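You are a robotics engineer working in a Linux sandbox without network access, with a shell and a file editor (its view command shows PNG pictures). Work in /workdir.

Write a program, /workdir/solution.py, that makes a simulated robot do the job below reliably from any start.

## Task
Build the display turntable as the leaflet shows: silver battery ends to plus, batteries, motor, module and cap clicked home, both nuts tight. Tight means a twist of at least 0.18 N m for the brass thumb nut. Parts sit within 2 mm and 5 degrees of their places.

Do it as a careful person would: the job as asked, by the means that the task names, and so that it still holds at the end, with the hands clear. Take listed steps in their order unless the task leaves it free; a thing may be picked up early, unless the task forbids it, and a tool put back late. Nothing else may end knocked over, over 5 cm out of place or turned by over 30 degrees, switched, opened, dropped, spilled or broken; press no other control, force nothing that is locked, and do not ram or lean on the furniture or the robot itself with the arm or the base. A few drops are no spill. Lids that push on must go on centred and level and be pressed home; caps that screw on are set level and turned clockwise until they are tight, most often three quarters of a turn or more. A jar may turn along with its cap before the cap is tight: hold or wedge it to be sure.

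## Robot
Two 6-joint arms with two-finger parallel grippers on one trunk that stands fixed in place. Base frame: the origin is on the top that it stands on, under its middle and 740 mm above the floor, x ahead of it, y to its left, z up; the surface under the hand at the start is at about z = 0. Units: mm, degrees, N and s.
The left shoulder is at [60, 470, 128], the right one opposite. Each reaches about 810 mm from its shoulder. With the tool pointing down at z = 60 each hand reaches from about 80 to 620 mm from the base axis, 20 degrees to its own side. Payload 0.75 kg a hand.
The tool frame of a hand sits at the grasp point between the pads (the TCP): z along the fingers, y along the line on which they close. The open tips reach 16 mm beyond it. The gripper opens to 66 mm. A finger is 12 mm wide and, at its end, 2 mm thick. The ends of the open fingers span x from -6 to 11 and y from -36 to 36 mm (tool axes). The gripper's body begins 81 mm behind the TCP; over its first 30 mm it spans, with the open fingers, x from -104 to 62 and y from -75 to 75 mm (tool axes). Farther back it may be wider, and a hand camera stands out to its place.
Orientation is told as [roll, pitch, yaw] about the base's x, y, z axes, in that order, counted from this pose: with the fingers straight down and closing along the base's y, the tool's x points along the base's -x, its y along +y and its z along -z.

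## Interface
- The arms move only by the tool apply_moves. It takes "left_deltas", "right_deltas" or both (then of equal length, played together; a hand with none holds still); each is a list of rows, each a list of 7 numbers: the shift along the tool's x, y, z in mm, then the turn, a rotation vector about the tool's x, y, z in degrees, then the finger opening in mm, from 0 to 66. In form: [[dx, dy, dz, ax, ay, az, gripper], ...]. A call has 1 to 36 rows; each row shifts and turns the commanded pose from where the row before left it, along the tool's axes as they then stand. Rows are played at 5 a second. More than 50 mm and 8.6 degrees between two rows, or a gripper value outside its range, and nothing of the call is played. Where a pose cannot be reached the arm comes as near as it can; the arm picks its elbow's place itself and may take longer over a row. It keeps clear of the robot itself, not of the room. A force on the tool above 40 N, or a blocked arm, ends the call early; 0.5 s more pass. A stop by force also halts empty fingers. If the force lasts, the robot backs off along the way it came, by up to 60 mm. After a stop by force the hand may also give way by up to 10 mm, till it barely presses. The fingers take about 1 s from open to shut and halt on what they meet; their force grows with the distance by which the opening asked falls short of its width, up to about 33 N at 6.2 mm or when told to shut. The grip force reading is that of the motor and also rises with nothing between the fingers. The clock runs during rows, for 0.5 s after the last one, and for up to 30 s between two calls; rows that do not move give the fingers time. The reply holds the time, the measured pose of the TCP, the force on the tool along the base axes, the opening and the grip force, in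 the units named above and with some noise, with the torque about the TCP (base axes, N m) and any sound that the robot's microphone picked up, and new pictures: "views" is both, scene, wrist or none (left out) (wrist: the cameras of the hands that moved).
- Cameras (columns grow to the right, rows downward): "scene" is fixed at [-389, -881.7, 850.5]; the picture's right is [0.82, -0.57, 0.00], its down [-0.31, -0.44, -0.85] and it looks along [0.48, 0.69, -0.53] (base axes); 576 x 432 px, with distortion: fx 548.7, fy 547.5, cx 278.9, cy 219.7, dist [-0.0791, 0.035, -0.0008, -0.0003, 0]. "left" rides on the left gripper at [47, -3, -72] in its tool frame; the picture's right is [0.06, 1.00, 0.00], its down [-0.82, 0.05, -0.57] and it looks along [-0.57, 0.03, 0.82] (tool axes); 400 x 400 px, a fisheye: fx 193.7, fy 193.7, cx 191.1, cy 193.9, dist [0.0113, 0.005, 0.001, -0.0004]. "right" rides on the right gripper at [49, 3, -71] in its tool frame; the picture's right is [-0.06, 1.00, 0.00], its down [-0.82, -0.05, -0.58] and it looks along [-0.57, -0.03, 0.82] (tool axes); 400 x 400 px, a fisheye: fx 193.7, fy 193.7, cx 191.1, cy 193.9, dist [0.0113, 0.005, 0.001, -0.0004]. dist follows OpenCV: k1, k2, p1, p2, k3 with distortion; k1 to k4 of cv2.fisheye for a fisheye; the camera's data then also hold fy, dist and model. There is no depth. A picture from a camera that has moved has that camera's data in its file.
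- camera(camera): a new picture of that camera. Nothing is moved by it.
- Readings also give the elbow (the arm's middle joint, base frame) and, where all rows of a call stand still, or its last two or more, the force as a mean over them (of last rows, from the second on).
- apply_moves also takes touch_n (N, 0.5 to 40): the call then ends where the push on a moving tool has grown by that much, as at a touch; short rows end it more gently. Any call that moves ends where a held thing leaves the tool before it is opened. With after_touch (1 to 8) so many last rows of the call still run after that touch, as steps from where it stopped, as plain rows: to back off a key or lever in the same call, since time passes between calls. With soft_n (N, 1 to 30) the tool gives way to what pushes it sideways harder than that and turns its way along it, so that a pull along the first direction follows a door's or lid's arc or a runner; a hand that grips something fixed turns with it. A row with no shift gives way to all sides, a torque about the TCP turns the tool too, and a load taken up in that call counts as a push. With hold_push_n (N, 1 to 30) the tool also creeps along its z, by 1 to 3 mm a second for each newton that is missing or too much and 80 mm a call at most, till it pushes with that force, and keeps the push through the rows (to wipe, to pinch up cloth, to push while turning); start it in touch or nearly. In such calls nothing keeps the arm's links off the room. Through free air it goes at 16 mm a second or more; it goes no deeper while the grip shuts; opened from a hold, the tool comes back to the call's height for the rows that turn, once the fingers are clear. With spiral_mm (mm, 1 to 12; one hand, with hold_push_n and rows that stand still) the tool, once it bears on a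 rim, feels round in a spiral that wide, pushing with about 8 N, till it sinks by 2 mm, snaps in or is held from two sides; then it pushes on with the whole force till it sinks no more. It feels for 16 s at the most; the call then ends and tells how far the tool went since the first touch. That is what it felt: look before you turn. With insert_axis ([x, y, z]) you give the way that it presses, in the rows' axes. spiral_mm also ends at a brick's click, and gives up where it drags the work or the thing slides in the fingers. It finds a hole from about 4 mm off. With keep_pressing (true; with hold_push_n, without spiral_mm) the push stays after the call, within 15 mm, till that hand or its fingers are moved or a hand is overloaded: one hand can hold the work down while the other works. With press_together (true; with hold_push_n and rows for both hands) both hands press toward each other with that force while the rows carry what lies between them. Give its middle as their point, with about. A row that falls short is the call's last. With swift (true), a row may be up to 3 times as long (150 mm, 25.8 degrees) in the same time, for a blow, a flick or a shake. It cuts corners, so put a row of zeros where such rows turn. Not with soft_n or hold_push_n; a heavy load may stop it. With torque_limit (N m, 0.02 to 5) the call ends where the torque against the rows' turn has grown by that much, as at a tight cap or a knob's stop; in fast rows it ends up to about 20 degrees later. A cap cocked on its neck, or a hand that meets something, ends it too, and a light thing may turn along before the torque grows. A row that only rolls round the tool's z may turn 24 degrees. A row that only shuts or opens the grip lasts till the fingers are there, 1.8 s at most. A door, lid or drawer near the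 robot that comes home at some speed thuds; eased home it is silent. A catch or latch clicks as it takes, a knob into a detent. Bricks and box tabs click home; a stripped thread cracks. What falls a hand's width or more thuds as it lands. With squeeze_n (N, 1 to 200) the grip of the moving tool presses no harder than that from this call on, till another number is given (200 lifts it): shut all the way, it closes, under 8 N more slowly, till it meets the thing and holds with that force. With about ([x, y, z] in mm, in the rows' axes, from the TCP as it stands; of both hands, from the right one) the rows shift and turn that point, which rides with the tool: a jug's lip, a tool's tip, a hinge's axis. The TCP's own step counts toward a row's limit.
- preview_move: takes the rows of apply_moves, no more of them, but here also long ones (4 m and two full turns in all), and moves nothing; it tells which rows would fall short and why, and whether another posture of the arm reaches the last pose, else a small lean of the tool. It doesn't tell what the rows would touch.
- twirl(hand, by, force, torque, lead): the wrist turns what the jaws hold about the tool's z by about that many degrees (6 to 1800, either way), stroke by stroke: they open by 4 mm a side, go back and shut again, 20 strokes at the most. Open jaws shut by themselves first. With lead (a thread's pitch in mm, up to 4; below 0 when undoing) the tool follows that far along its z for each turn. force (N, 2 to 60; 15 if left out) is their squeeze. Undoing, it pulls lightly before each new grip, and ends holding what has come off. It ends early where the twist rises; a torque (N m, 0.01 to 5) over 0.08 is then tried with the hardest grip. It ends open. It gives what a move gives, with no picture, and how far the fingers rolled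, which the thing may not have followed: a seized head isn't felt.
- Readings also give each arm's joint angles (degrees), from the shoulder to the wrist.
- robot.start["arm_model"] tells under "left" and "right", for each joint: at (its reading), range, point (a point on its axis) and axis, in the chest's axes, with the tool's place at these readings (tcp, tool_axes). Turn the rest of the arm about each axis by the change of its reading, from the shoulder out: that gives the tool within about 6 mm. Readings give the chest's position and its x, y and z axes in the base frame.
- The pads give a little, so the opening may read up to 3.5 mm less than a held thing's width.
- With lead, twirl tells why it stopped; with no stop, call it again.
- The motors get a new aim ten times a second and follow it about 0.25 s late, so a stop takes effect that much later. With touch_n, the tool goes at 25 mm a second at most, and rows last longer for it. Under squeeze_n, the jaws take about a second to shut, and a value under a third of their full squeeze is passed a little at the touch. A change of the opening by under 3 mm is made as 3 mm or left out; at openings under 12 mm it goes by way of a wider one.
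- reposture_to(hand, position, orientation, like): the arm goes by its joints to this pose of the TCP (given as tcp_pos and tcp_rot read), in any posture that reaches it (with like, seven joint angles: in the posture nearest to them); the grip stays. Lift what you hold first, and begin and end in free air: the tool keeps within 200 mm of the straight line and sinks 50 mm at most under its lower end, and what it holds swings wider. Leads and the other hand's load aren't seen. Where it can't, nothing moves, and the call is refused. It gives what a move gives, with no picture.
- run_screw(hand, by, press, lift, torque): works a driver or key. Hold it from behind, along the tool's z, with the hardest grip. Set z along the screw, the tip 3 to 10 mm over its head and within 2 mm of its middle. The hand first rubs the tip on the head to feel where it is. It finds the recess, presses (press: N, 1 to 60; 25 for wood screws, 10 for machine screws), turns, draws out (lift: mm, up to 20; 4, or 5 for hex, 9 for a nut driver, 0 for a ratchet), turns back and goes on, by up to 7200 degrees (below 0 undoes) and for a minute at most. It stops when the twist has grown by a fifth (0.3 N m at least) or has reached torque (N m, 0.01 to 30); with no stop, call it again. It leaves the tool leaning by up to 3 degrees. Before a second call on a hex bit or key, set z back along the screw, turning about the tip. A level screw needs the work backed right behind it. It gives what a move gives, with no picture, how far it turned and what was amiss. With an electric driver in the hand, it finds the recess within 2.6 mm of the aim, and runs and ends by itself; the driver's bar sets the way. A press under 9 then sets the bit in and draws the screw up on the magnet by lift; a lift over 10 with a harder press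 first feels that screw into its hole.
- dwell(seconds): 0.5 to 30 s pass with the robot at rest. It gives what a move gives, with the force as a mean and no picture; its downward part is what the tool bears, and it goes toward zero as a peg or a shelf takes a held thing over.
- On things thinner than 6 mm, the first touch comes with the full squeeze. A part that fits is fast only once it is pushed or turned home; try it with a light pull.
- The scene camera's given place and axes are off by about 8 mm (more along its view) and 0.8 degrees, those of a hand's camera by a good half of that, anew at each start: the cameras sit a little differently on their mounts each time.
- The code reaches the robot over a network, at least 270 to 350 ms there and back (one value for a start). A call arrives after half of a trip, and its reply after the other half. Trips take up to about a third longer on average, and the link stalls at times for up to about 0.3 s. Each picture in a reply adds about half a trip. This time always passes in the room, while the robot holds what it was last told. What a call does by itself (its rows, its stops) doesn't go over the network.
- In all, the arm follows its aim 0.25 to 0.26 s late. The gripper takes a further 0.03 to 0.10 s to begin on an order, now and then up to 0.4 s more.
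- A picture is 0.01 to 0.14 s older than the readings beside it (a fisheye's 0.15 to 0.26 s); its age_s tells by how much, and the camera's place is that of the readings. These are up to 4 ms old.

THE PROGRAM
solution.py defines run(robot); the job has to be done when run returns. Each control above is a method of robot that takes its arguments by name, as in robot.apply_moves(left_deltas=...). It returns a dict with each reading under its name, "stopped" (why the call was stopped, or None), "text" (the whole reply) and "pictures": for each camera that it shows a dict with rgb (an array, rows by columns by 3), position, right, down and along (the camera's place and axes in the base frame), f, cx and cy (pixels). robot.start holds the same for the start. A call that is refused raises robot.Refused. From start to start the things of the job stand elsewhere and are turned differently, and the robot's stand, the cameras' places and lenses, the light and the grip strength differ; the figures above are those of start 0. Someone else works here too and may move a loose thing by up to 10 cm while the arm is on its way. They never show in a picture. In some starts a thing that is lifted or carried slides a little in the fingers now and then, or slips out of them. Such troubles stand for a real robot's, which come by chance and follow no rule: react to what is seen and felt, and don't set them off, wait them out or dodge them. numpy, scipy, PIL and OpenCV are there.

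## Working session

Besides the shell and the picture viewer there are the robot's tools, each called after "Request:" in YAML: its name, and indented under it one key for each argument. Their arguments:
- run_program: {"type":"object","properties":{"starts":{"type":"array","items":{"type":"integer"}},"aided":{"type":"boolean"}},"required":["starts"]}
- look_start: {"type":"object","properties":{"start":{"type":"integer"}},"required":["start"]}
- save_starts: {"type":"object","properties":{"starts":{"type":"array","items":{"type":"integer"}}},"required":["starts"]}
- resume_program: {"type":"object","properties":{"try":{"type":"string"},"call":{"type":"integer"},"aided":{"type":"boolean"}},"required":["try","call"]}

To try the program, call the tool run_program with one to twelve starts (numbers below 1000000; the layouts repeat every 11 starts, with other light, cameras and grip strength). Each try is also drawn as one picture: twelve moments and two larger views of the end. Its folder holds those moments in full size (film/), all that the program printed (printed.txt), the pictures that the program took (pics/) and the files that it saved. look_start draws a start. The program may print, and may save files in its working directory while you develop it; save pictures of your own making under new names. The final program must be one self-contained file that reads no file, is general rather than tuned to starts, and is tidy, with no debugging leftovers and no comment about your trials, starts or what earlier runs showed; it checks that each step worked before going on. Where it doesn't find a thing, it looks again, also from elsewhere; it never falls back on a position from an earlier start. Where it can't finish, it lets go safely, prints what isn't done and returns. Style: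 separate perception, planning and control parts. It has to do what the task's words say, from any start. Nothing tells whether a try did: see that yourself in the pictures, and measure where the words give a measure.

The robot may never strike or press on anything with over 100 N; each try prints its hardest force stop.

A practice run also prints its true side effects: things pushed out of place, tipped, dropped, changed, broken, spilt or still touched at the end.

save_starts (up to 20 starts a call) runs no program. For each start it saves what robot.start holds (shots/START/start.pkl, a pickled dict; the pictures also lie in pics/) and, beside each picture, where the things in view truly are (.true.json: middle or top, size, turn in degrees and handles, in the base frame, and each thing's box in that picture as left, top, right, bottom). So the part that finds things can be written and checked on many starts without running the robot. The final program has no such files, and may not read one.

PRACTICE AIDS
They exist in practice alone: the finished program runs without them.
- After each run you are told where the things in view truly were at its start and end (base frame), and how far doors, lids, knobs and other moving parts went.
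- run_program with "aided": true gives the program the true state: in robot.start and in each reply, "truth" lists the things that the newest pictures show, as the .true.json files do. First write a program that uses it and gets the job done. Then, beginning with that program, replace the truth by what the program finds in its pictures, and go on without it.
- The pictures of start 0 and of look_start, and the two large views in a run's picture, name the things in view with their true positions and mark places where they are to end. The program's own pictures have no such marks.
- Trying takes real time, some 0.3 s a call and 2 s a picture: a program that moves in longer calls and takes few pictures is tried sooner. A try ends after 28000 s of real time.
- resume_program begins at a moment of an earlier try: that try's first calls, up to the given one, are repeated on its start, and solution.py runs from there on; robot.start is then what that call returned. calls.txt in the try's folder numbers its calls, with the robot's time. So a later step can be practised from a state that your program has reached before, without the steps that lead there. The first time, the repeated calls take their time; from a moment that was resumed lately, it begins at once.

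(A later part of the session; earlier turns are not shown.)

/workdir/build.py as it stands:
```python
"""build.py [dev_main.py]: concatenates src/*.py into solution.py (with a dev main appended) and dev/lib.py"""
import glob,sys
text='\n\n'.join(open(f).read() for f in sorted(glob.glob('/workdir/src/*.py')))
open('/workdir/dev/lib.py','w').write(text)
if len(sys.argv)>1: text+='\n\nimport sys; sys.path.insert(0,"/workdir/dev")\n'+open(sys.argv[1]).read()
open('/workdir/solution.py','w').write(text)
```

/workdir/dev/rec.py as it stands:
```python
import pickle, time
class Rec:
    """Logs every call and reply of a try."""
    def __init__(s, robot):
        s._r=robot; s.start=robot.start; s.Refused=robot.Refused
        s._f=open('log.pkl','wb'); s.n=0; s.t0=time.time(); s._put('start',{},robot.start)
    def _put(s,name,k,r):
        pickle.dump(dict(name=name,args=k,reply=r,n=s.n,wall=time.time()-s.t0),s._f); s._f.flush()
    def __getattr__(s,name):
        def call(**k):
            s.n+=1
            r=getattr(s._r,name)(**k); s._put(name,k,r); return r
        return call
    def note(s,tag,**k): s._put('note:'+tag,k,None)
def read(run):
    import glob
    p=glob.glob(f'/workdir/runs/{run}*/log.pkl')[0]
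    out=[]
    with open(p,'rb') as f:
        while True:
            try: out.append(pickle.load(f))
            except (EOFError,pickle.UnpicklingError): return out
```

```bash
cd /workdir && cat src/40_planning.py
```

```text
# =====================================================================================
# Planning
# =====================================================================================

PAD = Fingers.PAD
LEANS = (0, 7, -7, 14, -14, 21, -21, 28, -28, 36, -36, 45, -45, 55, -55)
HAND_BODY = np.array([(x, y, -78.0) for x in np.linspace(-104, 66, 11) for y in np.linspace(-75, 75, 9)]
                     + [(x, y, z) for x in (-104, 80) for y in (-75, 0, 75) for z in (-115, -170)]
                     + [(x, y, -62.0) for x in (35, 50, 65) for y in (-18, 0, 18)])
# Small turns of the hand about its pads, which a part follows as the jaws close.
SKEWS = [shift(*PAD) @ pose(turn((x, 0, z))) @ shift(*-PAD)
         for x, z in itertools.product((0, 15, -15), repeat=2)][1:]
RELAY_COST = 5.0


@lru_cache
def hand_points(opening):
    """Points on the hand, and the room that each needs."""
    points = np.vstack([Fingers(opening).surface(), HAND_BODY])
    return points, np.clip(1.0 + 0.07 * (Fingers.TIP_Z - points[:, 2]), 1.0, 8.0)


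def hand_clearance(workplace, hand, opening, but=None):
    points, room = hand_points(round(opening))
    return float((workplace.distance(carry(hand, points), but) - room).min())


def widest_opening(workplace, hand, width, margins, but=None):
    """A part's width with the first of these margins that leaves the fingers clear."""
    openings = [min(width + margin, 66) for margin in margins]
    return next((opening for opening in openings if hand_clearance(workplace, hand, opening, but) > 2.5),
                openings[-1])


def elbow_room(workplace, arm, joints):
    return workplace.from_wall(arm.chain.elbow_corners(joints)).min() - 14


def posture(workplace, arm, hand):
    """The joint angles for a pose, or None if it is out of reach or the elbow has no room."""
    joints = arm.solve(hand)
    return joints if joints is not None and elbow_room(workplace, arm, joints) > 0 else None


def outward(arm, point):
    return unit((point - arm.chain.shoulder) * (X + Y))


def roll_of(arm, hand):
    """How far a hand is turned from the arm's own direction."""
    return wrap(heading(np.cross(hand[:3, 1], Z)) - heading(outward(arm, hand[:3, 3])))


def aimed(arm, point, offset, roll, lean=(0, 0, 0)):
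    """The pose of a hand that points down, rolled and leant, with a point at that offset from it."""
    rotation = turn(lean) @ turn(Z * (heading(outward(arm, point)) + roll)) @ POINTING_DOWN
    return pose(rotation, point - rotation @ offset)


def swerve(workplace, point, berth):
    """The level step that takes a point so far from the robot's mast and pedestals, and the wall."""
    step = -max(berth + 40 - workplace.from_wall(point), 0) * Y
    for shape, frame in ROBOT_BODY:
        offset = (point - frame[:3, 3]) * (X + Y)
        step = step + max(berth + shape.skin[:, 0].max() - length(offset), 0) * unit(offset + 60 * X)
    return step


def rest_pose(arm):
    return pose(POINTING_DOWN, arm.chain.shoulder + (280, -30 * np.sign(arm.chain.shoulder[1]), 92))


def viewpoint(workplace, arm, point, offset, roll, lean=(0, 0, 0)):
    """A clear pose that is as near as can be to the aimed one, or None."""
    changes = itertools.product((0, 8, -8, 16, -16, 24, -24, 32, 40), (0, 30, -30), (0, 25, 50))
    for tip, swing, back in sorted(changes, key=lambda c: abs(c[0]) + 0.5 * abs(c[1]) + 0.6 * c[2]):
        hand = aimed(arm, point, offset + back * Z, roll + swing, lean + tip * np.cross(outward(arm, point), Z))
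        if (arm.chain.stretch(hand) < 0.97 and hand_clearance(workplace, hand, 66) > 10
                and posture(workplace, arm, hand) is not None and not arm.meets_own_body(hand)):
            return hand
    return None


def survey_points(workplace, stagger):
    """Points of the bench to look at, in rows across the mat."""
    points = []
    for row, y in enumerate(np.arange(-400, 560, 180) + 90 * stagger):
        xs = np.array([-170, -10, 140]) + 45 * stagger
        points += [carry(workplace.mat, (x, y, BOARD_TOP)) for x in xs[::(-1) ** row]
                   if abs(y) > 130 or x < -80]
    return points


def grip_of(kind, yaw, lean):
    """The hand's pose in a part's frame."""
    height = kind.tips + 7 * abs(np.sin(lean * RAD)) + (Fingers.TIP_Z - PAD[2]) * np.cos(lean * RAD)
    height += (0.4 * kind.height - height) * ramp(abs(lean), 100, 130)
    return spin(yaw) @ shift(0, 0, height) @ pitch(lean) @ pose(POINTING_DOWN) @ shift(*-PAD)


def way_out(part, grip):
    """The way up along the faces by which a part is gripped, for each mm of height."""
    normal = part.pose[:3, :3] @ part.kind.face(grip[:3, 1])
    return (Z - normal[2] * normal) / (1 - normal[2] ** 2)


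def strain(arm, hand):
    """A quick measure of how awkward a pose is for an arm."""
    stretch = arm.chain.stretch(moved(hand, 20 * Z))
    if stretch > 0.988:
        return np.inf
    roll = roll_of(arm, hand)
    return ((max(stretch - 0.89, 0) / 0.05) ** 2 + (angle_between(hand[:3, 2], -Z) / 16) ** 2
            + (roll / 150) ** 2 + (max(abs(roll) - 140, 0) / 15) ** 2)


def crowding(workplace, arm, hand, opening, but=None, slack=0.0):
    """A measure of how near the hand comes to other things; infinite if it cannot be there."""
    raised, clearance = moved(hand, 20 * Z), hand_clearance(workplace, hand, opening, but)
    joints = posture(workplace, arm, raised) if clearance > -slack else None
    if (joints is None or arm.solve(hand) is None
            or any(arm.meets_own_body(moved(hand, up * Z)) for up in (0, 22, 45))):
        return np.inf
    rooms = np.array([clearance / 2, hand_clearance(workplace, raised, opening, but) / 12,
                      elbow_room(workplace, arm, joints) / 25])
    mishaps = sum(abs(gap(hand, other)).max() < 12 for other in workplace.mishaps)
    return np.maximum(1 - rooms, 0) ** 2 @ (3, 6, 6) + 2 * mishaps


def easiest(workplace, arm, hands, opening, but=None, slack=0.0):
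    """The cost of the best of these poses of the hand, and that pose or None."""
    best = np.inf, None
    for cost, hand in sorted(((strain(arm, hand), hand) for hand in hands), key=lambda item: item[0]):
        if cost >= best[0]:
            break
        cost += crowding(workplace, arm, hand, opening, but, slack)
        if cost < best[0]:
            best = cost, hand
    return best


def turns_of(target, symmetry):
    return [target @ spin(k * 360 / symmetry) for k in range(symmetry)]


@dataclass
class Carry:
    """A way to take a part somewhere: to its seat or, for another grip, to one of some stopovers."""
    cost: float = np.inf
    grip: np.ndarray = None
    stopovers: list = None


def grip_groups(kind, symmetry):
    """Leans with their grips, in groups that a target with that symmetry does not tell apart."""
    yaws = np.arange(kind.grip_turns) * 360 / kind.grip_turns
    count = len(yaws) if kind.length else len(yaws) // symmetry
    return [(lean, [grip_of(kind, yaw, lean) for yaw in yaws[first::count]])
            for lean in LEANS for first in range(count)]


def plan_carry(workplace, arm, part, targets, bound=np.inf, but=None, groups=None):
    """The grip with which an arm best takes a part to one of these poses."""
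    kind, best, but = part.kind, Carry(bound), but or part
    options = []
    for lean, grips in groups or grip_groups(kind, len(targets)):
        takes, puts = [part.pose @ grip for grip in grips], [target @ grips[0] for target in targets]
        width, putting = kind.span(grips[0]), min(strain(arm, hand) for hand in puts)
        for skewed in (False, True) if len(grips) == 1 and not groups else (False,):
            hands = [takes[0] @ skew for skew in SKEWS] if skewed else takes
            oddness = (lean / 20) ** 2 + 2 * (width > kind.width) + 4 * skewed
            options.append((oddness + putting + min(strain(arm, hand) for hand in hands), oddness, width, hands, puts))
    for least, oddness, width, takes, puts in sorted(options, key=lambda option: option[0]):
        if least >= best.cost:
            break
        taking, hand = easiest(workplace, arm, takes, width + 9, but)
        if taking < best.cost:
            cost = oddness + taking + easiest(workplace, arm, puts, width + 6, but)[0]
            if cost < best.cost:
                best = Carry(cost, inverse(part.pose) @ hand)
    return best if best.grip is not None else Carry()


def free_spots(workplace, part, arms):
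    """Level places before the robot with room for a part; those that suit these arms come first."""
    radius, spots = max(part.kind.radius, 16), []
    disc = np.vstack([share * radius * circle(16) for share in (0.3, 0.65, 1)])
    for x, y in itertools.product(np.arange(115, 480, 12), np.arange(-300, 301, 15)):
        floors = workplace.floor((x, y, 0) + (radius + 6) * circle(16))
        spot = np.array([x, y, floors[0]])
        cost = sum(strain(arm, aimed(arm, spot, 20 * Z, 0)) for arm in arms) + (y / 400) ** 2
        if np.ptp(floors) == 0 and cost < np.inf and workplace.could_lie_at(spot + radius * X):
            room = workplace.room(spot + disc + 6 * Z, part).min()
            if room > 7:
                spots.append((cost + 3 * (1 - room / 40) ** 2 + (length(swerve(workplace, spot, 135)) / 55) ** 2, spot))
    chosen = []
    for _, spot in sorted(spots, key=lambda item: item[0]):
        if all(length(spot - other) > 30 for other in chosen):
            chosen.append(spot)
    return [shift(*spot) for spot in chosen]


def plan_righting(workplace, arm, part):
    """How a part that has tumbled is tipped onto its foot, or else laid where that can be done."""
    best, kind, spots = Carry(), part.kind, free_spots(workplace, part, [arm])[:3]
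    for yaw in np.arange(kind.grip_turns) * 360 / kind.grip_turns:
        x_up, y_up, z_up = (part.pose @ spin(yaw))[2, :3]
        if abs(y_up) > 0.3 or x_up > 0.3:
            continue
        tilt = heading((z_up, -x_up)) % 360
        groups = [(lean / 2, [grip_of(kind, yaw + side, wrap(sign * (lean - tilt)))])
                  for lean in LEANS for side, sign in ((0, 1), (180, -1))]
        for spot in spots:
            facing = spot @ spin(heading(-outward(arm, spot[:3, 3])))
            standing = [turned @ kind.tipped(26, yaw) for turned in turns_of(spot, 24)]
            lying, inverted = ([facing @ spin(aside) @ kind.tipped(angle, yaw) for aside in (0, 30, -30)]
                               for angle in (np.clip(tilt, 90, 102), 180))
            for detour, targets in ((0, standing), (3 * RELAY_COST, lying), (10 * RELAY_COST, inverted)):
                way = plan_carry(workplace, arm, part, targets, best.cost - detour, groups=groups)
                if way.grip is not None:
                    best = Carry(way.cost + detour, way.grip, targets)
    return best


def plan_delivery(workplace, arm, arms, part, targets):
    """How an arm best starts a part on its way to one of these poses, straight or by way of a stopover."""
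    if part.has_tumbled:
        return plan_righting(workplace, arm, part)
    best = plan_carry(workplace, arm, part, targets)
    for second in arms:
        for spot in free_spots(workplace, part, {arm, second})[:3] if best.cost > RELAY_COST + 1 else ():
            bound = best.cost - RELAY_COST
            last = plan_carry(workplace, second, Part(part.kind, spot), targets, bound, part)
            if last.cost < bound:
                stopovers = turns_of(spot, 24)
                first = plan_carry(workplace, arm, part, stopovers, bound - last.cost)
                if first.cost < np.inf:
                    best = Carry(first.cost + last.cost + RELAY_COST, first.grip, stopovers)
    return best


def within_reach(workplace, arm, hand):
    """That pose, or else one that the arm can take: nearer, farther from the shoulder, or less leant."""
    away = outward(arm, hand[:3, 3])
    for _ in range(60):
        joints = arm.solve(hand)
        if arm.chain.stretch(hand) > 0.985:
            hand = moved(hand, -4 * away)
        elif joints is None and arm.chain.stretch(hand) > 0.6:
            hand = pose(turn_between(hand[:3, 2], hand[:3, 2] - 0.15 * Z) @ hand[:3, :3], hand[:3, 3])
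        elif joints is None or elbow_room(workplace, arm, joints) < 8:
            hand = moved(hand, 8 * away)
        else:
            break
    return hand


def loaded_clearance(workplace, arm, hand, opening):
    """How clear of everything a hand and what it holds would be at that pose."""
    if arm.load is None:
        return hand_clearance(workplace, hand, opening)
    skin = carry(hand @ arm.held, arm.load.shape.skin)
    return min(hand_clearance(workplace, hand, arm.width), workplace.distance(skin).min())


def detours(workplace, arm, ends):
    """Lists of stops from one pose to another: ever higher, then also ever wider of the robot."""
    low, high = sorted(end[2, 3] for end in ends)
    for berth, height in itertools.product((0, 145, 200), np.arange(low, high + 170, 20)):
        legs = []
        for end in ends:
            up, aside = max(height - end[2, 3], 0) * Z, swerve(workplace, end[:3, 3], berth)
            steps = [up] * int(up[2] > 3) + [up + aside] * int(aside.any())
            legs.append([within_reach(workplace, arm, moved(end, step)) for step in steps])
        yield legs[0] + legs[1][::-1] + [ends[1]]


def plan_travel(workplace, arm, goal, opening):
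    """Joint angles along the first way to a pose that keeps the hand and its load clear.

    Away from its ends a way should have 22 mm of room. The share of that which it has is its ease.
    """
    ends = (arm.hand, goal)
    at_ends = min(loaded_clearance(workplace, arm, end, opening) for end in ends) - 1
    least, best = min(at_ends - 4, 0), (0.15, None)
    for way in filter(None, map(arm.route, detours(workplace, arm, ends))):
        ease = 1.0
        for joints in way:
            hand = arm.calibration.hand(joints)
            aside = min(length((hand - end)[:2, 3]) + length(gap(hand, end)[3:]) for end in ends)
            wanted, room = min(at_ends + 0.5 * aside, 22), loaded_clearance(workplace, arm, hand, opening)
            ease = min(ease, (room - least) / (wanted - least), 1.3 + elbow_room(workplace, arm, joints) / 8)
            if ease < best[0]:
                break
        if ease == 1:
            return way
        best = max(best, (ease, way), key=lambda item: item[0])
    log("  tight travel", 100 * best[0], ends[0][:3, 3], goal[:3, 3], min(elbow_room(workplace, arm, q) for q in best[1] or [arm.joints]), min(loaded_clearance(workplace, arm, arm.calibration.hand(q), opening) for q in best[1] or [arm.joints]), at_ends)
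    if best[1] is None:
        raise Trouble(f"the {arm.side} arm finds no clear way to {goal[:3, 3].round()}")
    return best[1]
```

```bash
cd /workdir
cat src/10_geometry.py | sed -n 1,330p; cat dev/t103.py; cat dev/dbg.py
```

```text
# =====================================================================================
# Geometry (mm, degrees; a pose is a 4 x 4 matrix)
# =====================================================================================

X, Y, Z = np.eye(3)
RAD = np.pi / 180
POINTING_DOWN = np.diag([-1.0, 1.0, -1.0])


def unit(v):
    v = np.asarray(v, float)
    return v / (np.linalg.norm(v, axis=-1, keepdims=True) + 1e-12)


def length(v):
    return float(np.linalg.norm(v))


def ramp(values, none, full):
    return np.clip((values - none) / (full - none), 0, 1)


def wrap(angle, period=360.0):
    return (angle + period / 2) % period - period / 2


def turn(vector):
    """Rotation matrix of a rotation vector."""
    return cv2.Rodrigues(np.asarray(vector, float) * RAD)[0]


def turn_of(matrix):
    """Rotation vector of a rotation matrix."""
    return Rotation.from_matrix(matrix).as_rotvec(degrees=True)


def turn_between(a, b):
    """The smallest rotation that takes direction a to direction b."""
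    axis = np.cross(a, b)
    if length(axis) < 1e-9:
        axis = np.cross(a, X if abs(unit(a)[0]) < 0.9 else Y)
    return turn(unit(axis) * angle_between(a, b))


def angle_between(a, b):
    return float(np.arctan2(length(np.cross(a, b)), np.dot(a, b)) / RAD)


def heading(v):
    return float(np.arctan2(v[1], v[0]) / RAD)


def pose(rotation=np.eye(3), position=(0, 0, 0)):
    matrix = np.eye(4)
    matrix[:3, :3], matrix[:3, 3] = rotation, position
    return matrix


def shift(x, y, z):
    return pose(position=(x, y, z))


def spin(angle):
    return pose(turn(Z * angle))


def pitch(angle):
    return pose(turn(Y * angle))


def moved(frame, vector):
    return pose(frame[:3, :3], frame[:3, 3] + vector)


def inverse(frame):
    return pose(frame[:3, :3].T, -frame[:3, :3].T @ frame[:3, 3])


def carry(frame, points):
    return np.asarray(points, float) @ frame[:3, :3].T + frame[:3, 3]


def nudge(step):
    """Pose of a six-vector: a shift, then a rotation vector."""
    return pose(turn(step[3:]), step[:3])


def gap(a, b):
    """The six-vector that leads from pose a to pose b, in a's axes."""
    relative = inverse(a) @ b
    return np.r_[relative[:3, 3], turn_of(relative[:3, :3])]


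def tilt_of(frame):
    return angle_between(frame[:3, 2], Z)


def levelled(frame):
    return shift(*frame[:3, 3]) @ spin(heading(frame[:3, 0]))


def circle(count):
    angles = np.arange(count) * 2 * np.pi / count
    return np.c_[np.cos(angles), np.sin(angles), np.zeros(count)]


class Solid:
    """An upright rod, a box or a ball.

    `edges` names the edges that show well in pictures: t(op), s(ide), b(ottom); with o only
    those that lie on the outline. A solid without height is a mark on a face.
    """

    def __init__(self, kind, x, y, low, high, size, edges, clear=False):
        self.kind, self.edges, self.clear = kind, edges, clear
        self.centre = np.array([x, y, (low + high) / 2], float)
        self.half = np.array([size[0] / 2, size[1] / 2, max((high - low) / 2, 0.01)])
        self.is_mark = high == low

    def rims(self, spacing):
        """Points on the sharp edges: rows of (point, tangent, one face normal, the other)."""
        rows = []
        if self.kind == "rod":
            out = circle(int(np.clip(2 * np.pi * self.half[0] / spacing, 12, 90)))
            for letter, up in (("t", Z), ("b", -Z)):
                if letter in self.edges:
                    rows += [(self.centre + self.half * (n + up), np.cross(Z, n), up, n)
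                             for n in out]
        elif self.kind == "box":
            for along, across, up in ((X, Y, Z), (Y, X, Z), (Z, X, Y)):
                reach = self.half @ along
                count = int(np.clip(2 * reach / spacing, 2, 45))
                places = np.linspace(-1, 1, count) * max(reach - 1.2, reach / 2)
                for a, b in itertools.product((1, -1), repeat=2):
                    if ("s" if along is Z else "t" if b > 0 else "b") in self.edges:
                        start = self.centre + self.half * (a * across + b * up)
                        rows += [(start + s * along, along, b * up, a * across) for s in places]
        return np.array(rows).reshape(-1, 4, 3)

    def flanks(self, eye, spacing):
        """Points where the rounded surface turns away from the eye, in the same form."""
        to_eye, radius = eye - self.centre, self.half[0]
        if self.kind == "ball":
            sine = min(radius / length(to_eye), 0.99)
            ring = circle(32) @ turn_between(Z, to_eye).T
            out = ring * np.sqrt(1 - sine ** 2) + unit(to_eye) * sine
            return np.stack([self.centre + radius * out, np.cross(unit(to_eye), ring), out, out], 1)
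        distance = length(to_eye[:2])
        if self.kind != "rod" or "s" not in self.edges or distance < 1.5 * radius:
            return np.zeros((0, 4, 3))
        count = max(2, int(2 * self.half[2] / spacing))
        heights = np.linspace(-1, 1, count)[:, None] * (self.half[2] - 0.8) * Z
        angles = heading(to_eye) * RAD + np.array([1, -1]) * np.arccos(radius / distance)
        out = np.repeat(np.c_[np.cos(angles), np.sin(angles), [0, 0]], count, axis=0)
        points = self.centre + radius * out + np.tile(heights, (2, 1))
        return np.stack([points, np.broadcast_to(Z, out.shape), out, out], 1)

    def skin(self):
        """A few points that span the solid."""
        count = int(np.clip(self.half[0] * 0.8, 8, 32))
        if self.kind == "box":
            ring = circle(8 * (count // 8))
            ring /= abs(ring).max(1, keepdims=True)
        else:
            ring = circle(count)
        return np.vstack([self.centre + self.half * (ring + up) for up in (Z, -Z)])


def rod(diameter, low, high, at=(0, 0), edges="tsb"):
    return Solid("rod", *at, low, high, (diameter, diameter), edges)


def box(size, low, high, at=(0, 0), edges="tsb", clear=False):
    return Solid("box", *at, low, high, size, edges, clear)


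class Shape:
    """A rigid set of solids.

    `grain` is the blur in mm that evens out its teeth, `swell` how much larger it may look.
    """

    def __init__(self, solids, spacing=1.5, grain=0.0, swell=0.15):
        self.solids, self.spacing, self.grain, self.swell = solids, spacing, grain, swell + 0.25 * grain
        rims = [solid.rims(spacing) for solid in solids]
        self.rims = np.concatenate(rims)
        self.rim_owner = np.repeat(np.arange(len(solids)), [len(r) for r in rims])
        self.is_mark = np.array([s.is_mark for s in solids])
        self.outline_only = np.array(["o" in s.edges for s in solids])
        self.bodies = np.flatnonzero(~self.is_mark)
        self.centres = np.array([s.centre for s in solids])[self.bodies, None]
        self.halves = np.array([s.half for s in solids])[self.bodies, None]
        self.round_axes = np.array([[s.kind != "box", s.kind != "box", s.kind == "ball"]
                                    for s in solids])[self.bodies, None]
        self.opaque = np.array([not s.clear for s in solids])[self.bodies, None]
        self.skin = np.vstack([solids[k].skin() for k in self.bodies])

    def contour(self, eye):
        """Edge points seen from the eye: points, tangents, outward directions, solids."""
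        front = np.einsum("nfk,nk->nf", self.rims[:, 2:], eye - self.rims[:, 0]) > 0
        seen = np.where(self.outline_only[self.rim_owner], front[:, 0] ^ front[:, 1],
                        front[:, 0] | (front[:, 1] & ~self.is_mark[self.rim_owner]))
        flanks = [solid.flanks(eye, self.spacing) for solid in self.solids]
        rows = np.concatenate([self.rims[seen]] + flanks)
        owner = np.r_[self.rim_owner[seen],
                      np.repeat(np.arange(len(flanks)), [len(f) for f in flanks])]
        entry = self.entries(eye, rows[:, 0], 0.3)
        entry[self.bodies[:, None] == owner] = np.inf
        free = entry.min(0) > 1 - 2.0 / np.linalg.norm(rows[:, 0] - eye, axis=1)
        rows, owner = rows[free], owner[free]
        outward = rows[:, 3] + rows[:, 2] * ~self.is_mark[owner, None]
        return rows[:, 0], rows[:, 1], outward, owner

    def entries(self, eye, points, margin=0.0):
        """For each body, the share of the way from the eye to each point where it is met."""
        half = self.halves + margin
        start, way = (eye - self.centres) / half, (points - eye) / half
        way = np.where(abs(way) < 1e-9, 1e-9, way)
        one, other = (-1 - start) / way, (1 - start) / way
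        enter, leave = np.minimum(one, other).max(-1), np.maximum(one, other).min(-1)
        start, way = start * self.round_axes, way * self.round_axes
        a, b = (way * way).sum(-1) + 1e-12, (way * start).sum(-1)
        root = np.sqrt(np.maximum(b * b - a * ((start * start).sum(-1) - 1), 0))
        enter, leave = np.maximum(enter, (-b - root) / a), np.minimum(leave, (root - b) / a)
        return np.where((leave > enter) & (leave > 0) & self.opaque, enter, np.inf)

    def hides(self, eye, points, margin):
        entry = self.entries(eye, points, margin).min(0)
        return entry < 1 - 2.0 * margin / np.linalg.norm(points - eye, axis=1)

    def distance(self, points):
        """Signed distance of each point from the shape."""
        offset = abs(points - self.centres)
        radial = np.linalg.norm(offset * self.round_axes, axis=-1, keepdims=True)
        excess = np.where(self.round_axes, [0, -1e3, -1e3] + radial, offset) - self.halves
        outside = np.linalg.norm(np.maximum(excess, 0), axis=-1)
        return (outside + np.minimum(excess.max(-1), 0)).min(0)


class LaidShape:
    """A shape laid on its side: its z points along x, at that height over the ground."""

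    def __init__(self, shape, height):
        self.shape, self.grain, self.swell = shape, shape.grain, shape.swell
        self.frame = shift(0, 0, height) @ pitch(90)
        self.back = inverse(self.frame)
        self.skin = carry(self.frame, shape.skin)

    def contour(self, eye):
        points, tangents, outward, owner = self.shape.contour(carry(self.back, eye))
        axes = self.frame[:3, :3].T
        return carry(self.frame, points), tangents @ axes, outward @ axes, owner

    def hides(self, eye, points, margin):
        return self.shape.hides(carry(self.back, eye), carry(self.back, points), margin)

    def distance(self, points):
        return self.shape.distance(carry(self.back, points))


class Fingers:
    """The two wedge-shaped fingers, in the tool's frame."""

    # Cross-sections: z, least and greatest x, and inner and outer y beyond half the opening.
    SECTIONS = np.array([[16.0, -1.6, 8.6, -0.1, 1.5],
                         [-24.0, -16.7, 16.2, 4.2, 19.5],
                         [-48.0, -23.0, 29.0, 3.5, 27.0],
                         [-70.0, -24.0, 29.0, 3.0, 29.0]])
    TIP_Z = 16.0
    PAD = np.array([1.5, 0.0, 12.0])  # the point between them that takes a part's middle
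    TIP = np.array([3.5, 0.0, TIP_Z])  # the point with which they press when shut
    grain, swell = 0.0, 0.001

    def __init__(self, opening):
        self.opening = opening

    def section(self, z):
        table = self.SECTIONS[::-1]
        low_x, high_x, inner, outer = (np.interp(z, table[:, 0], table[:, k]) for k in range(1, 5))
        return low_x, high_x, inner + self.opening / 2, outer + self.opening / 2

    def hides(self, eye, points, margin):
        z = np.r_[np.arange(16.0 + margin / 2, -24, -1.5), np.arange(-24.0, -70, -1.5)][:, None]
        low_x, high_x, inner, outer = self.section(z)
        way = points - eye
        share = (z - eye[2]) / np.where(abs(way[:, 2]) < 1e-6, 1e-6, way[:, 2])
        x, y = eye[0] + share * way[:, 0], abs(eye[1] + share * way[:, 1])
        grow = margin * np.clip(share, 0.4, 1)
        inside = (x > low_x - grow) & (x < high_x + grow) & (y > inner - grow) & (y < outer + grow)
        return (inside & (share > 0) & (share < 1)).any(0)

    def contour(self, eye):
        """The outline of the fingers' ends, in the form that Shape.contour gives."""
        rows = []
        for side in (1, -1):
            corners = np.array([(x, side * y, z) for z in self.SECTIONS[:2, 0]
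                                for x in self.section(z)[:2] for y in self.section(z)[2:]])
            seen = corners - eye
            hull = cv2.convexHull(np.float32(seen[:, :2] / seen[:, 2:]), returnPoints=False).ravel()
            for a, b in zip(hull, np.roll(hull, 1)):
                edge = corners[b] - corners[a]
                if min(a, b) < 4 and length(edge) > 5:
                    shares = np.linspace(0.1, 0.9 if length(edge) < 20 else 0.8, 14)
                    points = corners[a] + (shares if a < 4 else 1 - shares)[:, None] * edge
                    rows += [(p, unit(edge), p - corners.mean(0)) for p in points]
        rows = np.array(rows)
        return rows[:, 0], rows[:, 1], rows[:, 2], np.zeros(len(rows), int)

    def surface(self):
        """Points on the fingers, for clearance checks."""
        points = []
        for z in np.r_[np.arange(16.0, -10, -4), np.arange(-14.0, -71, -7)]:
            low_x, high_x, inner, outer = self.section(z)
            xs, ys = (np.linspace(a, b, int((b - a) / 7) + 2)
                      for a, b in ((min(low_x, -5), high_x), (inner, outer)))
            points += [(x, side * y, z) for side in (1, -1) for x in xs for y in ys
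                       if x in xs[[0, -1]] or y in ys[[0, -1]]]
        return np.array(points)
from dbg import *
ims=[]
for run,step,ns in(('038_start43',9,(505,518,544)),('038_start36',10,(1107,)),('038_start41',9,None),('038_start41',10,None),('038_start42',10,None),('038_start39',10,None)):
    L=open(glob.glob(f'/workdir/runs/{run}*')[0]+'/out.txt').read().split(f'STEP {step} ')[1].split('STEP')[0]
    ns=ns or [int(l.split()[1]) for l in L.splitlines() if l.startswith('    pic')][-2:-1]
    R=Run(run,min(ns),max(ns)); w=R.w(step)
    for n in ns:
        p=R.pic(n); top=carry(w.chassis,(*STUDS[step-9],STUD_TOP))
        im=draw(p,[(CHASSIS,w.chassis,[(PLATE.shape,w.built[8].pose)])],3,False)
        ims.append(label(cv2.resize(im,(400,400),interpolation=cv2.INTER_AREA),f'{run} {n}'))
        ims.append(crop(p,top,22,400)); c=400//2; cv2.circle(ims[-1],(c,c),2,(255,0,0),-1)
sheet(ims,4)
"""helpers for full runs: R=Run('029_start14'); R.pic(n) -> Picture of call n; R.w(step)"""
from tools import *
import glob,pickle,lib
KINDS={k.name:k for k,_ in LEAFLET}
class U(pickle.Unpickler):
    def persistent_load(s,i): return None if i[0]=='robot' else getattr(lib,i[1]) if i[0]=='class' else KINDS[i[1]]
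class Run:
    def __init__(s,run,lo=0,hi=10**9):
        s.dir=glob.glob(f'/workdir/runs/{run}*')[0]; s.log={}; s.notes=[]
        with open(s.dir+'/log.pkl','rb') as f:
            while True:
                try: e=pickle.load(f)
                except (EOFError,pickle.UnpicklingError): break
                if e["name"].startswith("note"): s.notes.append(e)
                elif lo<=e["n"]<=hi and e["reply"]: s.log[e["n"]]=e
                if e['n']>hi: break
        s.b=s.state(min(int(p.split('_')[-1][:-4]) for p in glob.glob(s.dir+'/state_*.pkl')))
        s.arms={a.side:a for a in s.b.crew.arms}
    def state(s,i): return U(open(f'{s.dir}/state_{i}.pkl','rb')).load()
    def w(s,i): return s.state(i).crew.workplace
    def pic(s,n):
        r=s.log[n]['reply']; side=[k for k in r['pictures'] if k in s.arms][0]; a=s.arms[side]; a._take(r); p=a.picture(); p.side=side; p.n=n; p.truth=r.get('truth'); return p
    def pics(s,lo=0,hi=10**9): return [s.pic(n) for n,e in s.log.items() if lo<=n<=hi and n and e['reply'].get('pictures')]
    def hand(s,n,side): a=s.arms[side]; a._take(s.log[n]['reply']); return a.hand
```

```bash
cd /workdir && cat dev/m_full.py; cat dev/nuts.py; cat dev/res.sh; ls; ls -d */ | head -30
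```

```text
from rec import Rec
import pickle, json, glob, time, traceback
WORDS={'battery':BATTERY,'module':MODULE,'motor':MOTOR,'white':WHITE,'yellow':YELLOW,'blue':BLUE,'red d':RED,'top plate':PLATE,'nut':NUT,'ball':BALL,'platter':PLATTER,'cap':CAP}
class Pk(pickle.Pickler):
    def persistent_id(s,o):
        if isinstance(o,Kind): return ('kind',o.name)
        if isinstance(o,Rec): return ('robot',)
        if isinstance(o,type) and o.__name__ in globals() and globals()[o.__name__] is o and o is not Rec and o.__module__==Kind.__module__: return ('class',o.__name__)
    def reducer_override(s,o):
        if type(o).__module__==Kind.__module__ and not isinstance(o,type) and hasattr(o,'__dict__'):
            d={k:v for k,v in o.__dict__.items() if k not in('_slopes','clear','staggers')}|({'_slopes':{}} if isinstance(o,Picture) else {})
            return object.__new__,(type(o),),d
        return NotImplemented
def load(robot,run,tag):
    class U(pickle.Unpickler):
        def persistent_load(s,i): return robot if i[0]=='robot' else globals()[i[1]] if i[0]=='class' else [k for k in WORDS.values() if k.name==i[1]][0]
    return U(open(glob.glob(f'/workdir/runs/{run}*/state_{tag}.pkl')[0],'rb')).load()
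_install=Builder.install; _run=run; T0=time.time()
WP=[None]
def install(self,kind,seat):
    WP[0]=self
    robot=self.crew.arms[0].robot; i=len(LEAFLET)-len(self.steps)
    with open(f'state_{i}.pkl','wb') as f: Pk(f).dump(self)
    log('STEP',i,kind.name,'call',robot.n,'sim',max(a.reply['time_s'] for a in self.crew.arms),'wall',time.time()-T0,'cpu',time.process_time())
    _install(self,kind,seat)
Builder.install=install
CAP_S=3800; CAP_T=9; TR=[0]; _eh=Builder.empty_hands
def eh(self): TR[0]+=1; _eh(self)
Builder.empty_hands=eh
_take=Arm._take; KNOWN=('stops so far','time_s','left_','right_','chest','left joints','right joints','pictures','truth')
def take(self,reply):
    _take(self,reply)
    if reply['time_s']>CAP_S or TR[0]>CAP_T: raise RuntimeError('DEV CAP')
    x=[l for l in reply['text'].splitlines() if not l.startswith(KNOWN)]
    if x and x!=['heard: snap'] and self.robot.n: log('  !!',self.robot.n,x,self.hand[:3,3],self.width)
Arm._take=take
def report(arm,tag):
    k=arm.load; arm.robot.note('inhand',kind=k.name,side=arm.side,grasp=arm.held,held=arm.held); TT=arm.reply.get('truth') or []
    T=[t for t in TT if any(w in t['name'] and v is k for w,v in WORDS.items()) and abs(t['centre'][2]-arm.hand[2,3])<28 and length(np.subtract(t['centre'],arm.hand[:3,3]))<50]
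    C=[t for t in TT if 'chassis' in t['name']]; e=''
    if T and C:
        w=WP[0].workplace; est=carry(inverse(w.chassis)@arm.hand@arm.held,(0,0,k.height/2)); tr=turn(Z*(-90-C[0]['yaw']))@(np.array(T[0]['centre'])-(*C[0]['centre'][:2],0))
        xa=unit((inverse(w.chassis)@arm.hand)[:3,0]*(X+Y)); d=est-tr
        if length(tr[:2])<110: e=f'ERR {arm.side} {k.name}| {d[0]:.2f} {d[1]:.2f} {d[2]:.2f} {d@xa:.2f} {d@np.cross(xa,Z):.2f}'
    log('    pic',arm.robot.n,'held',arm.held[:3,3],'tilt',tilt_of(arm.hand@arm.held),'w',arm.width,[(t['centre'],t['tilt']) for t in T],e)
_slid=Handler.has_slid
def has_slid(arm,picture):
    res=_slid(arm,picture); report(arm,'hover'); return res
Handler.has_slid=staticmethod(has_slid)
RESUME=None; UNTIL=16
def run(robot):
    robot=Rec(robot)
    try:
        if RESUME:
            b=load(robot,*RESUME); b.scout.staggers=itertools.cycle((1.0,-1.0,0.5,0.0))
            for a in b.crew.arms: a._take(robot.start); a._forget_aim(); a.opening=float(np.clip(a.width,0,66))
            while len(b.steps)>16-UNTIL: b.install(*b.steps[0]); b.steps.pop(0)
            b.withdraw()
        else: _run(robot)
    except Exception: log(traceback.format_exc()); print(traceback.format_exc()[-150:])
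    import resource; log('END',robot.n,time.time()-T0,'cpu',time.process_time(),'MB',resource.getrusage(0).ru_maxrss//1000)
import re,glob,sys,numpy as np
K=sys.argv[2] if len(sys.argv)>2 else 'nut'
for f in sorted(glob.glob(f'/workdir/runs/{sys.argv[1]}*/out.txt')):
    on=False;out='';L=open(f).readlines()
    for i,l in enumerate(L):
        if l.startswith('STEP'):
            on=K in l
            if on: out+='\n   '+l.split()[1]
        if not on: continue
        if l.startswith('PLAN'): out+=' '+('L' if ' left ' in l else 'R')
        if '  chassis' in l and '    pic' in L[i-1]:
            v=np.array(re.findall(r'\[([^\]]*)\]',l)[0].split(),float); out+=f' c({v[0]:.1f},{v[1]:.1f},{v[2]:.1f},{v[5]:.1f}|{l.split()[-1]})'
        if l.startswith('  down'):
            v=np.array(re.findall(r'\[([^\]]*)\]',L[i-1])[0].split(),float); out+=f' D{float(l.split()[1]):.1f}[{v[0]:.1f},{v[1]:.1f}]'
        if '  seated' in l and not out.endswith(')s'):
            v=np.array(re.findall(r'\[([^\]]*)\]',l)[0].split(),float); out+=f' ({v[0]:.1f},{v[1]:.1f},{v[2]:.1f} {l.split("]")[1].split()[0]})s'
    print(f.split('/')[-2],out)
#!/bin/bash
# res.sh RUN STEP UNTIL : builds solution.py for resume_program
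cd /workdir; sed "s/^RESUME=None; UNTIL=16/RESUME=('$1',$2); UNTIL=$3/" dev/m_full.py > dev/m_res.py; python3 build.py dev/m_res.py
build.py
dev
pics
runs
shots
solution.py
src
src_v10
src_v7
src_v8
src_v9
start0
dev/
pics/
runs/
shots/
src/
src_v10/
src_v7/
src_v8/
src_v9/
start0/
```

```bash
cd /workdir/dev && python3 nuts.py 038; python3 nuts.py 036 | head -40; cat tools.py; python3 t103.py
```

```text
038_start33 
   9 L c(0.3,0.0,0.4,0.0|217) D6.2[-0.1,0.9] (0.6,1.0,5.3 0.73)s
   10 L c(-0.2,0.6,-0.2,-0.0|159) D4.9[-0.2,0.1] (-0.3,0.8,4.9 0.74)s
038_start34 
   9 L c(-1.3,1.1,0.4,0.2|178) D6.4[-0.1,0.2] (-0.3,-0.6,5.7 0.69)s
   10 L c(1.1,-1.3,-0.6,-0.1|134) D4.9[0.2,-0.1] (-0.6,0.2,6.0 0.74)s
038_start35 
   9 L c(0.5,-1.2,-0.1,-0.1|95) D4.9[-0.1,0.1] (1.4,-0.0,5.6 0.72)s
   10 R c(0.3,-0.4,0.3,-0.2|259) D5.3[1.1,0.5] (-0.2,0.5,6.0 0.70)s
038_start36 
   9 L c(0.4,-0.0,-0.1,-0.5|200) D5.9[-0.5,0.0] (-0.1,0.4,6.0 0.72)s
   10 R c(2.2,0.3,0.7,0.5|240) D7.5[-0.2,0.7] (1.0,-1.2,0.1 0.11)s
038_start37 
   9 L c(0.8,-0.1,0.2,-0.4|204) D5.5[-1.1,-0.1] (-0.1,0.3,4.8 0.69)s
   10 L c(-0.3,1.0,-0.4,0.1|148) D5.0[-0.0,-0.1] (-0.1,0.7,5.2 0.73)s
038_start38 
   9 L c(0.2,-0.1,0.3,-0.3|205) D5.7[-0.4,-0.3] (-0.9,0.1,5.0 0.73)s
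   10 L R c(0.2,-0.2,-0.3,-0.2|202) D4.9[0.6,0.4] (-0.1,-0.2,5.7 0.73)s
038_start39 
   9 L c(0.0,-0.4,0.3,-0.3|216) D4.8[-0.1,-0.4] (0.5,0.1,5.9 0.72)s
   10 R c(0.3,-0.3,-0.1,-0.0|215) D9.1[0.8,0.2] c(0.9,-0.8,-0.1,-0.8|208) D6.0[-0.8,-0.7] (0.1,-0.1,6.0 0.71)s
038_start40 
   9 L c(0.3,-0.1,0.3,-0.4|184) D5.2[-0.4,-0.4] (0.4,-0.1,4.9 0.71)s
   10 L c(0.7,0.3,-0.3,0.1|148) D4.7[0.3,-0.0] (-0.3,0.6,6.1 0.75)s
038_start41 
   9 L c(0.1,0.6,0.1,-0.5|190) D8.7[-0.3,0.1] c(-0.3,-0.2,0.2,0.0|199) D5.1[-0.8,-0.5] (-0.1,-0.4,4.9 0.71)s
   10 L c(1.1,-0.1,-0.4,0.1|159) D8.3[-0.0,-0.6] c(0.1,-0.2,-0.3,-0.0|163) D5.5[0.0,0.2] (-0.4,0.4,6.2 0.76)s
038_start42 
   9 L c(0.7,0.5,0.6,-0.2|187) D4.4[-0.7,-0.1] (0.2,0.1,4.6 0.73)s
   10 L c(0.4,-0.1,-0.3,0.1|132) D9.7[-0.3,0.4] c(0.1,0.1,-0.1,0.0|137) D4.2[1.0,-0.4] (-0.2,0.7,5.3 0.76)s
038_start43 
   9 L c(-0.3,-1.1,0.4,0.4|220) D8.7[-0.3,0.6] c(0.2,0.3,0.4,0.6|220) D8.4[0.3,-0.3] c(-0.4,-0.3,0.1,0.1|214) D8.3[0.5,-0.7] c(-0.1,0.1,0.1,-0.5|212) D8.0[-0.4,0.9] (-0.5,-3.4,7.1 0.11)s R c(0.0,0.3,-0.2,-0.3|210) D21.3[-0.7,0.7] c(0.0,-0.2,-0.2,-0.0|195) D6.4[-0.6,0.3] (0.3,-0.0,6.0 0.72)s
   10 L R R c(-0.5,0.2,-0.0,0.1|174) D2.3[-0.6,-0.7] (1.2,-0.0,-2.3 0.71)s
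036_start22 
   9 L c(0.2,-0.4,0.3,-0.4|202) D5.2[0.1,-0.0] (-0.1,0.5,5.5 0.69)s
   10 L c(0.1,0.0,-0.6,0.1|191) D5.0[0.4,-0.1] (-0.1,0.9,6.3 0.74)s
036_start23 
   9 L c(-1.0,1.0,0.7,0.1|190) D6.0[-0.3,-0.2] (-0.1,-0.6,5.1 0.70)s
   10 L c(0.5,-0.7,-0.5,-0.4|96) D7.6[0.4,-0.5] (1.8,1.4,8.3 0.67)s
036_start24 
   9 R c(0.4,-1.1,0.2,0.2|215) D8.6[0.4,2.0] c(-0.0,-0.0,-0.0,0.1|181) D4.7[1.9,1.6] (-1.7,0.3,5.0 0.69)s
   10 L c(0.9,-0.2,-0.1,0.2|76) D4.5[1.2,-1.4] (0.8,0.0,6.1 0.74)s
036_start25 
036_start26 
036_start27 
   9 L c(0.3,-1.1,0.6,0.1|221) D5.3[0.9,0.3] (1.9,0.6,4.9 0.72)s
   10 L R c(-0.2,-0.2,0.0,-0.2|211) D8.8[-0.1,0.4] c(-0.1,-0.1,-0.2,-0.0|199) D5.1[1.4,0.3] (-0.0,0.2,6.3 0.72)s
036_start28 
036_start29 
   9 L c(0.6,-0.8,-0.1,-0.4|190) D5.8[-0.1,-0.1] (0.2,0.6,5.6 0.74)s
   10 L c(0.1,0.9,-0.2,-0.0|123) D5.2[0.8,0.0] (-0.1,0.8,6.5 0.78)s
036_start30 
   9 L c(-0.5,-0.6,0.2,0.0|174) D5.0[0.5,-0.9] (0.4,-0.4,5.3 0.74)s
   10 L c(0.1,0.4,-0.3,-0.1|178) D5.8[0.1,0.1] (-0.8,0.1,6.3 0.75)s
036_start31 
   9 L c(0.3,0.1,0.2,-0.4|209) D5.7[-0.6,-0.5] (-0.0,-0.7,5.3 0.72)s
   10 L c(0.8,0.3,-0.3,0.2|90) D5.1[1.4,-0.9] (0.3,-0.2,6.1 0.76)s
036_start32 
from lib import *
import lib, rec, pickle, time
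np.set_printoptions(precision=2,suppress=True,linewidth=200)
class Fake:
    def __init__(s,start): s.start=start
def pictures_of(log):
    """arms, [(side, Picture, entry)]"""
    arms={s:Arm(Fake(log[0]['reply']),s) for s in('left','right')};out=[]
    for e in log:
        r=e['reply']
        if not r or 'left_tcp_pos' not in r: continue
        for s,c in r['pictures'].items():
            if s in arms:
                a=arms[s];a._take(r);out.append((s,Picture(c,a.joints,a.width,a.calibration),e))
    return arms,out
def draw(p,items,k=3,crop=True,size=None,pad=25):
    im=cv2.resize(p.rgb,None,fx=k,fy=k,interpolation=cv2.INTER_CUBIC);U=[]
    for it,col in zip(items,[(255,0,255),(0,255,0),(0,255,255),(255,255,0)]*9):
        sh,fr=it[:2];c=visible_contour(sh,fr,p,it[2] if len(it)>2 else ());uv=p.project(carry(fr,c[0]));U.append(uv)
        for a in uv: cv2.circle(im,tuple(((a+.5)*k-.5).round().astype(int)),1 if k>4 else 0,col,-1)
    if crop and len(U[0]):
        m=(U[0].min(0)+U[0].max(0))/2*k;h=int((np.ptp(U[0],axis=0).max()/2+pad)*k)
        im=cv2.getRectSubPix(im,(2*h,2*h),(float(round(m[0]))+.5,float(round(m[1]))+.5))
    return cv2.resize(im,(size,size),interpolation=cv2.INTER_AREA) if size else im
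def sheet(ims,cols,path='/workdir/pics/a.png'):
    ims=list(ims)
    while len(ims)%cols: ims.append(ims[0]*0)
    cv2.imwrite(path,np.vstack([np.hstack(ims[i:i+cols]) for i in range(0,len(ims),cols)])[:,:,::-1])
def label(im,t):
    im=np.ascontiguousarray(im);cv2.putText(im,t,(2,13),0,.45,(0,0,0),3);cv2.putText(im,t,(2,13),0,.45,(255,255,255),1);return im
def calibrated(run):
    """arms, pictures with the note of their call; calibration redone from 'calib' pictures"""
    import os
    log=rec.read(run);arms,P=pictures_of(log)
    notes={e['n']:e for e in log if e['name'].startswith('note')}
    cache=f'/workdir/dev/cal_{run}.pkl'
    if os.path.exists(cache): vals=pickle.load(open(cache,'rb'))
    else:
        vals={}
        for side,a in arms.items():
            c=a.calibration;ps=[(p,e) for s,p,e in P if s==side]
            f=find_fingers(ps[0][0]);c.add_fingers(ps[0][0],f);c.solve()
            for p,e in ps:
                if notes.get(e['n'],{}).get('name')!='note:calib': continue
                p.locate(c)
                f=(c.chassis_views and search_chassis(p,[c.chassis])) or search_chassis(p,chassis_guesses(p))
                if f: c.add_chassis(p,f);c.solve()
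            vals[side]=c.values
        pickle.dump(vals,open(cache,'wb'))
    out=[]
    for s,a in arms.items(): a.calibration.adopt(vals[s])
    for s,p,e in P:
        p.locate(arms[s].calibration);p.side=s;p.n=e['n'];n=notes.get(e['n'],{})
        p.tag=n.get('name','note:')[5:];p.thing=n.get('args',{}).get('thing');p.truth=e['reply'].get('truth');out.append(p)
    return arms,out
def crop(p,point,mm,size):
    uv=p.project(np.array(point,float));h=mm/length(p.eye-point)*p.focal[0]
    k=size/(2*h);M=np.array([[k,0,size/2-k*uv[0]],[0,k,size/2-k*uv[1]]])
    return cv2.warpAffine(p.rgb,M,(size,size),flags=cv2.INTER_CUBIC)
def uncache(ps):
    for p in ps:
        p._slopes={}
        for k in('light','tone','paints'): p.__dict__.pop(k,None)
def ground_view(p,centre,size,height,scale):
    pts,px=p.plan(centre,size,height,scale); return cv2.remap(p.rgb,px,None,cv2.INTER_LINEAR),px,pts
def finger_mask(p): return p.clear
```

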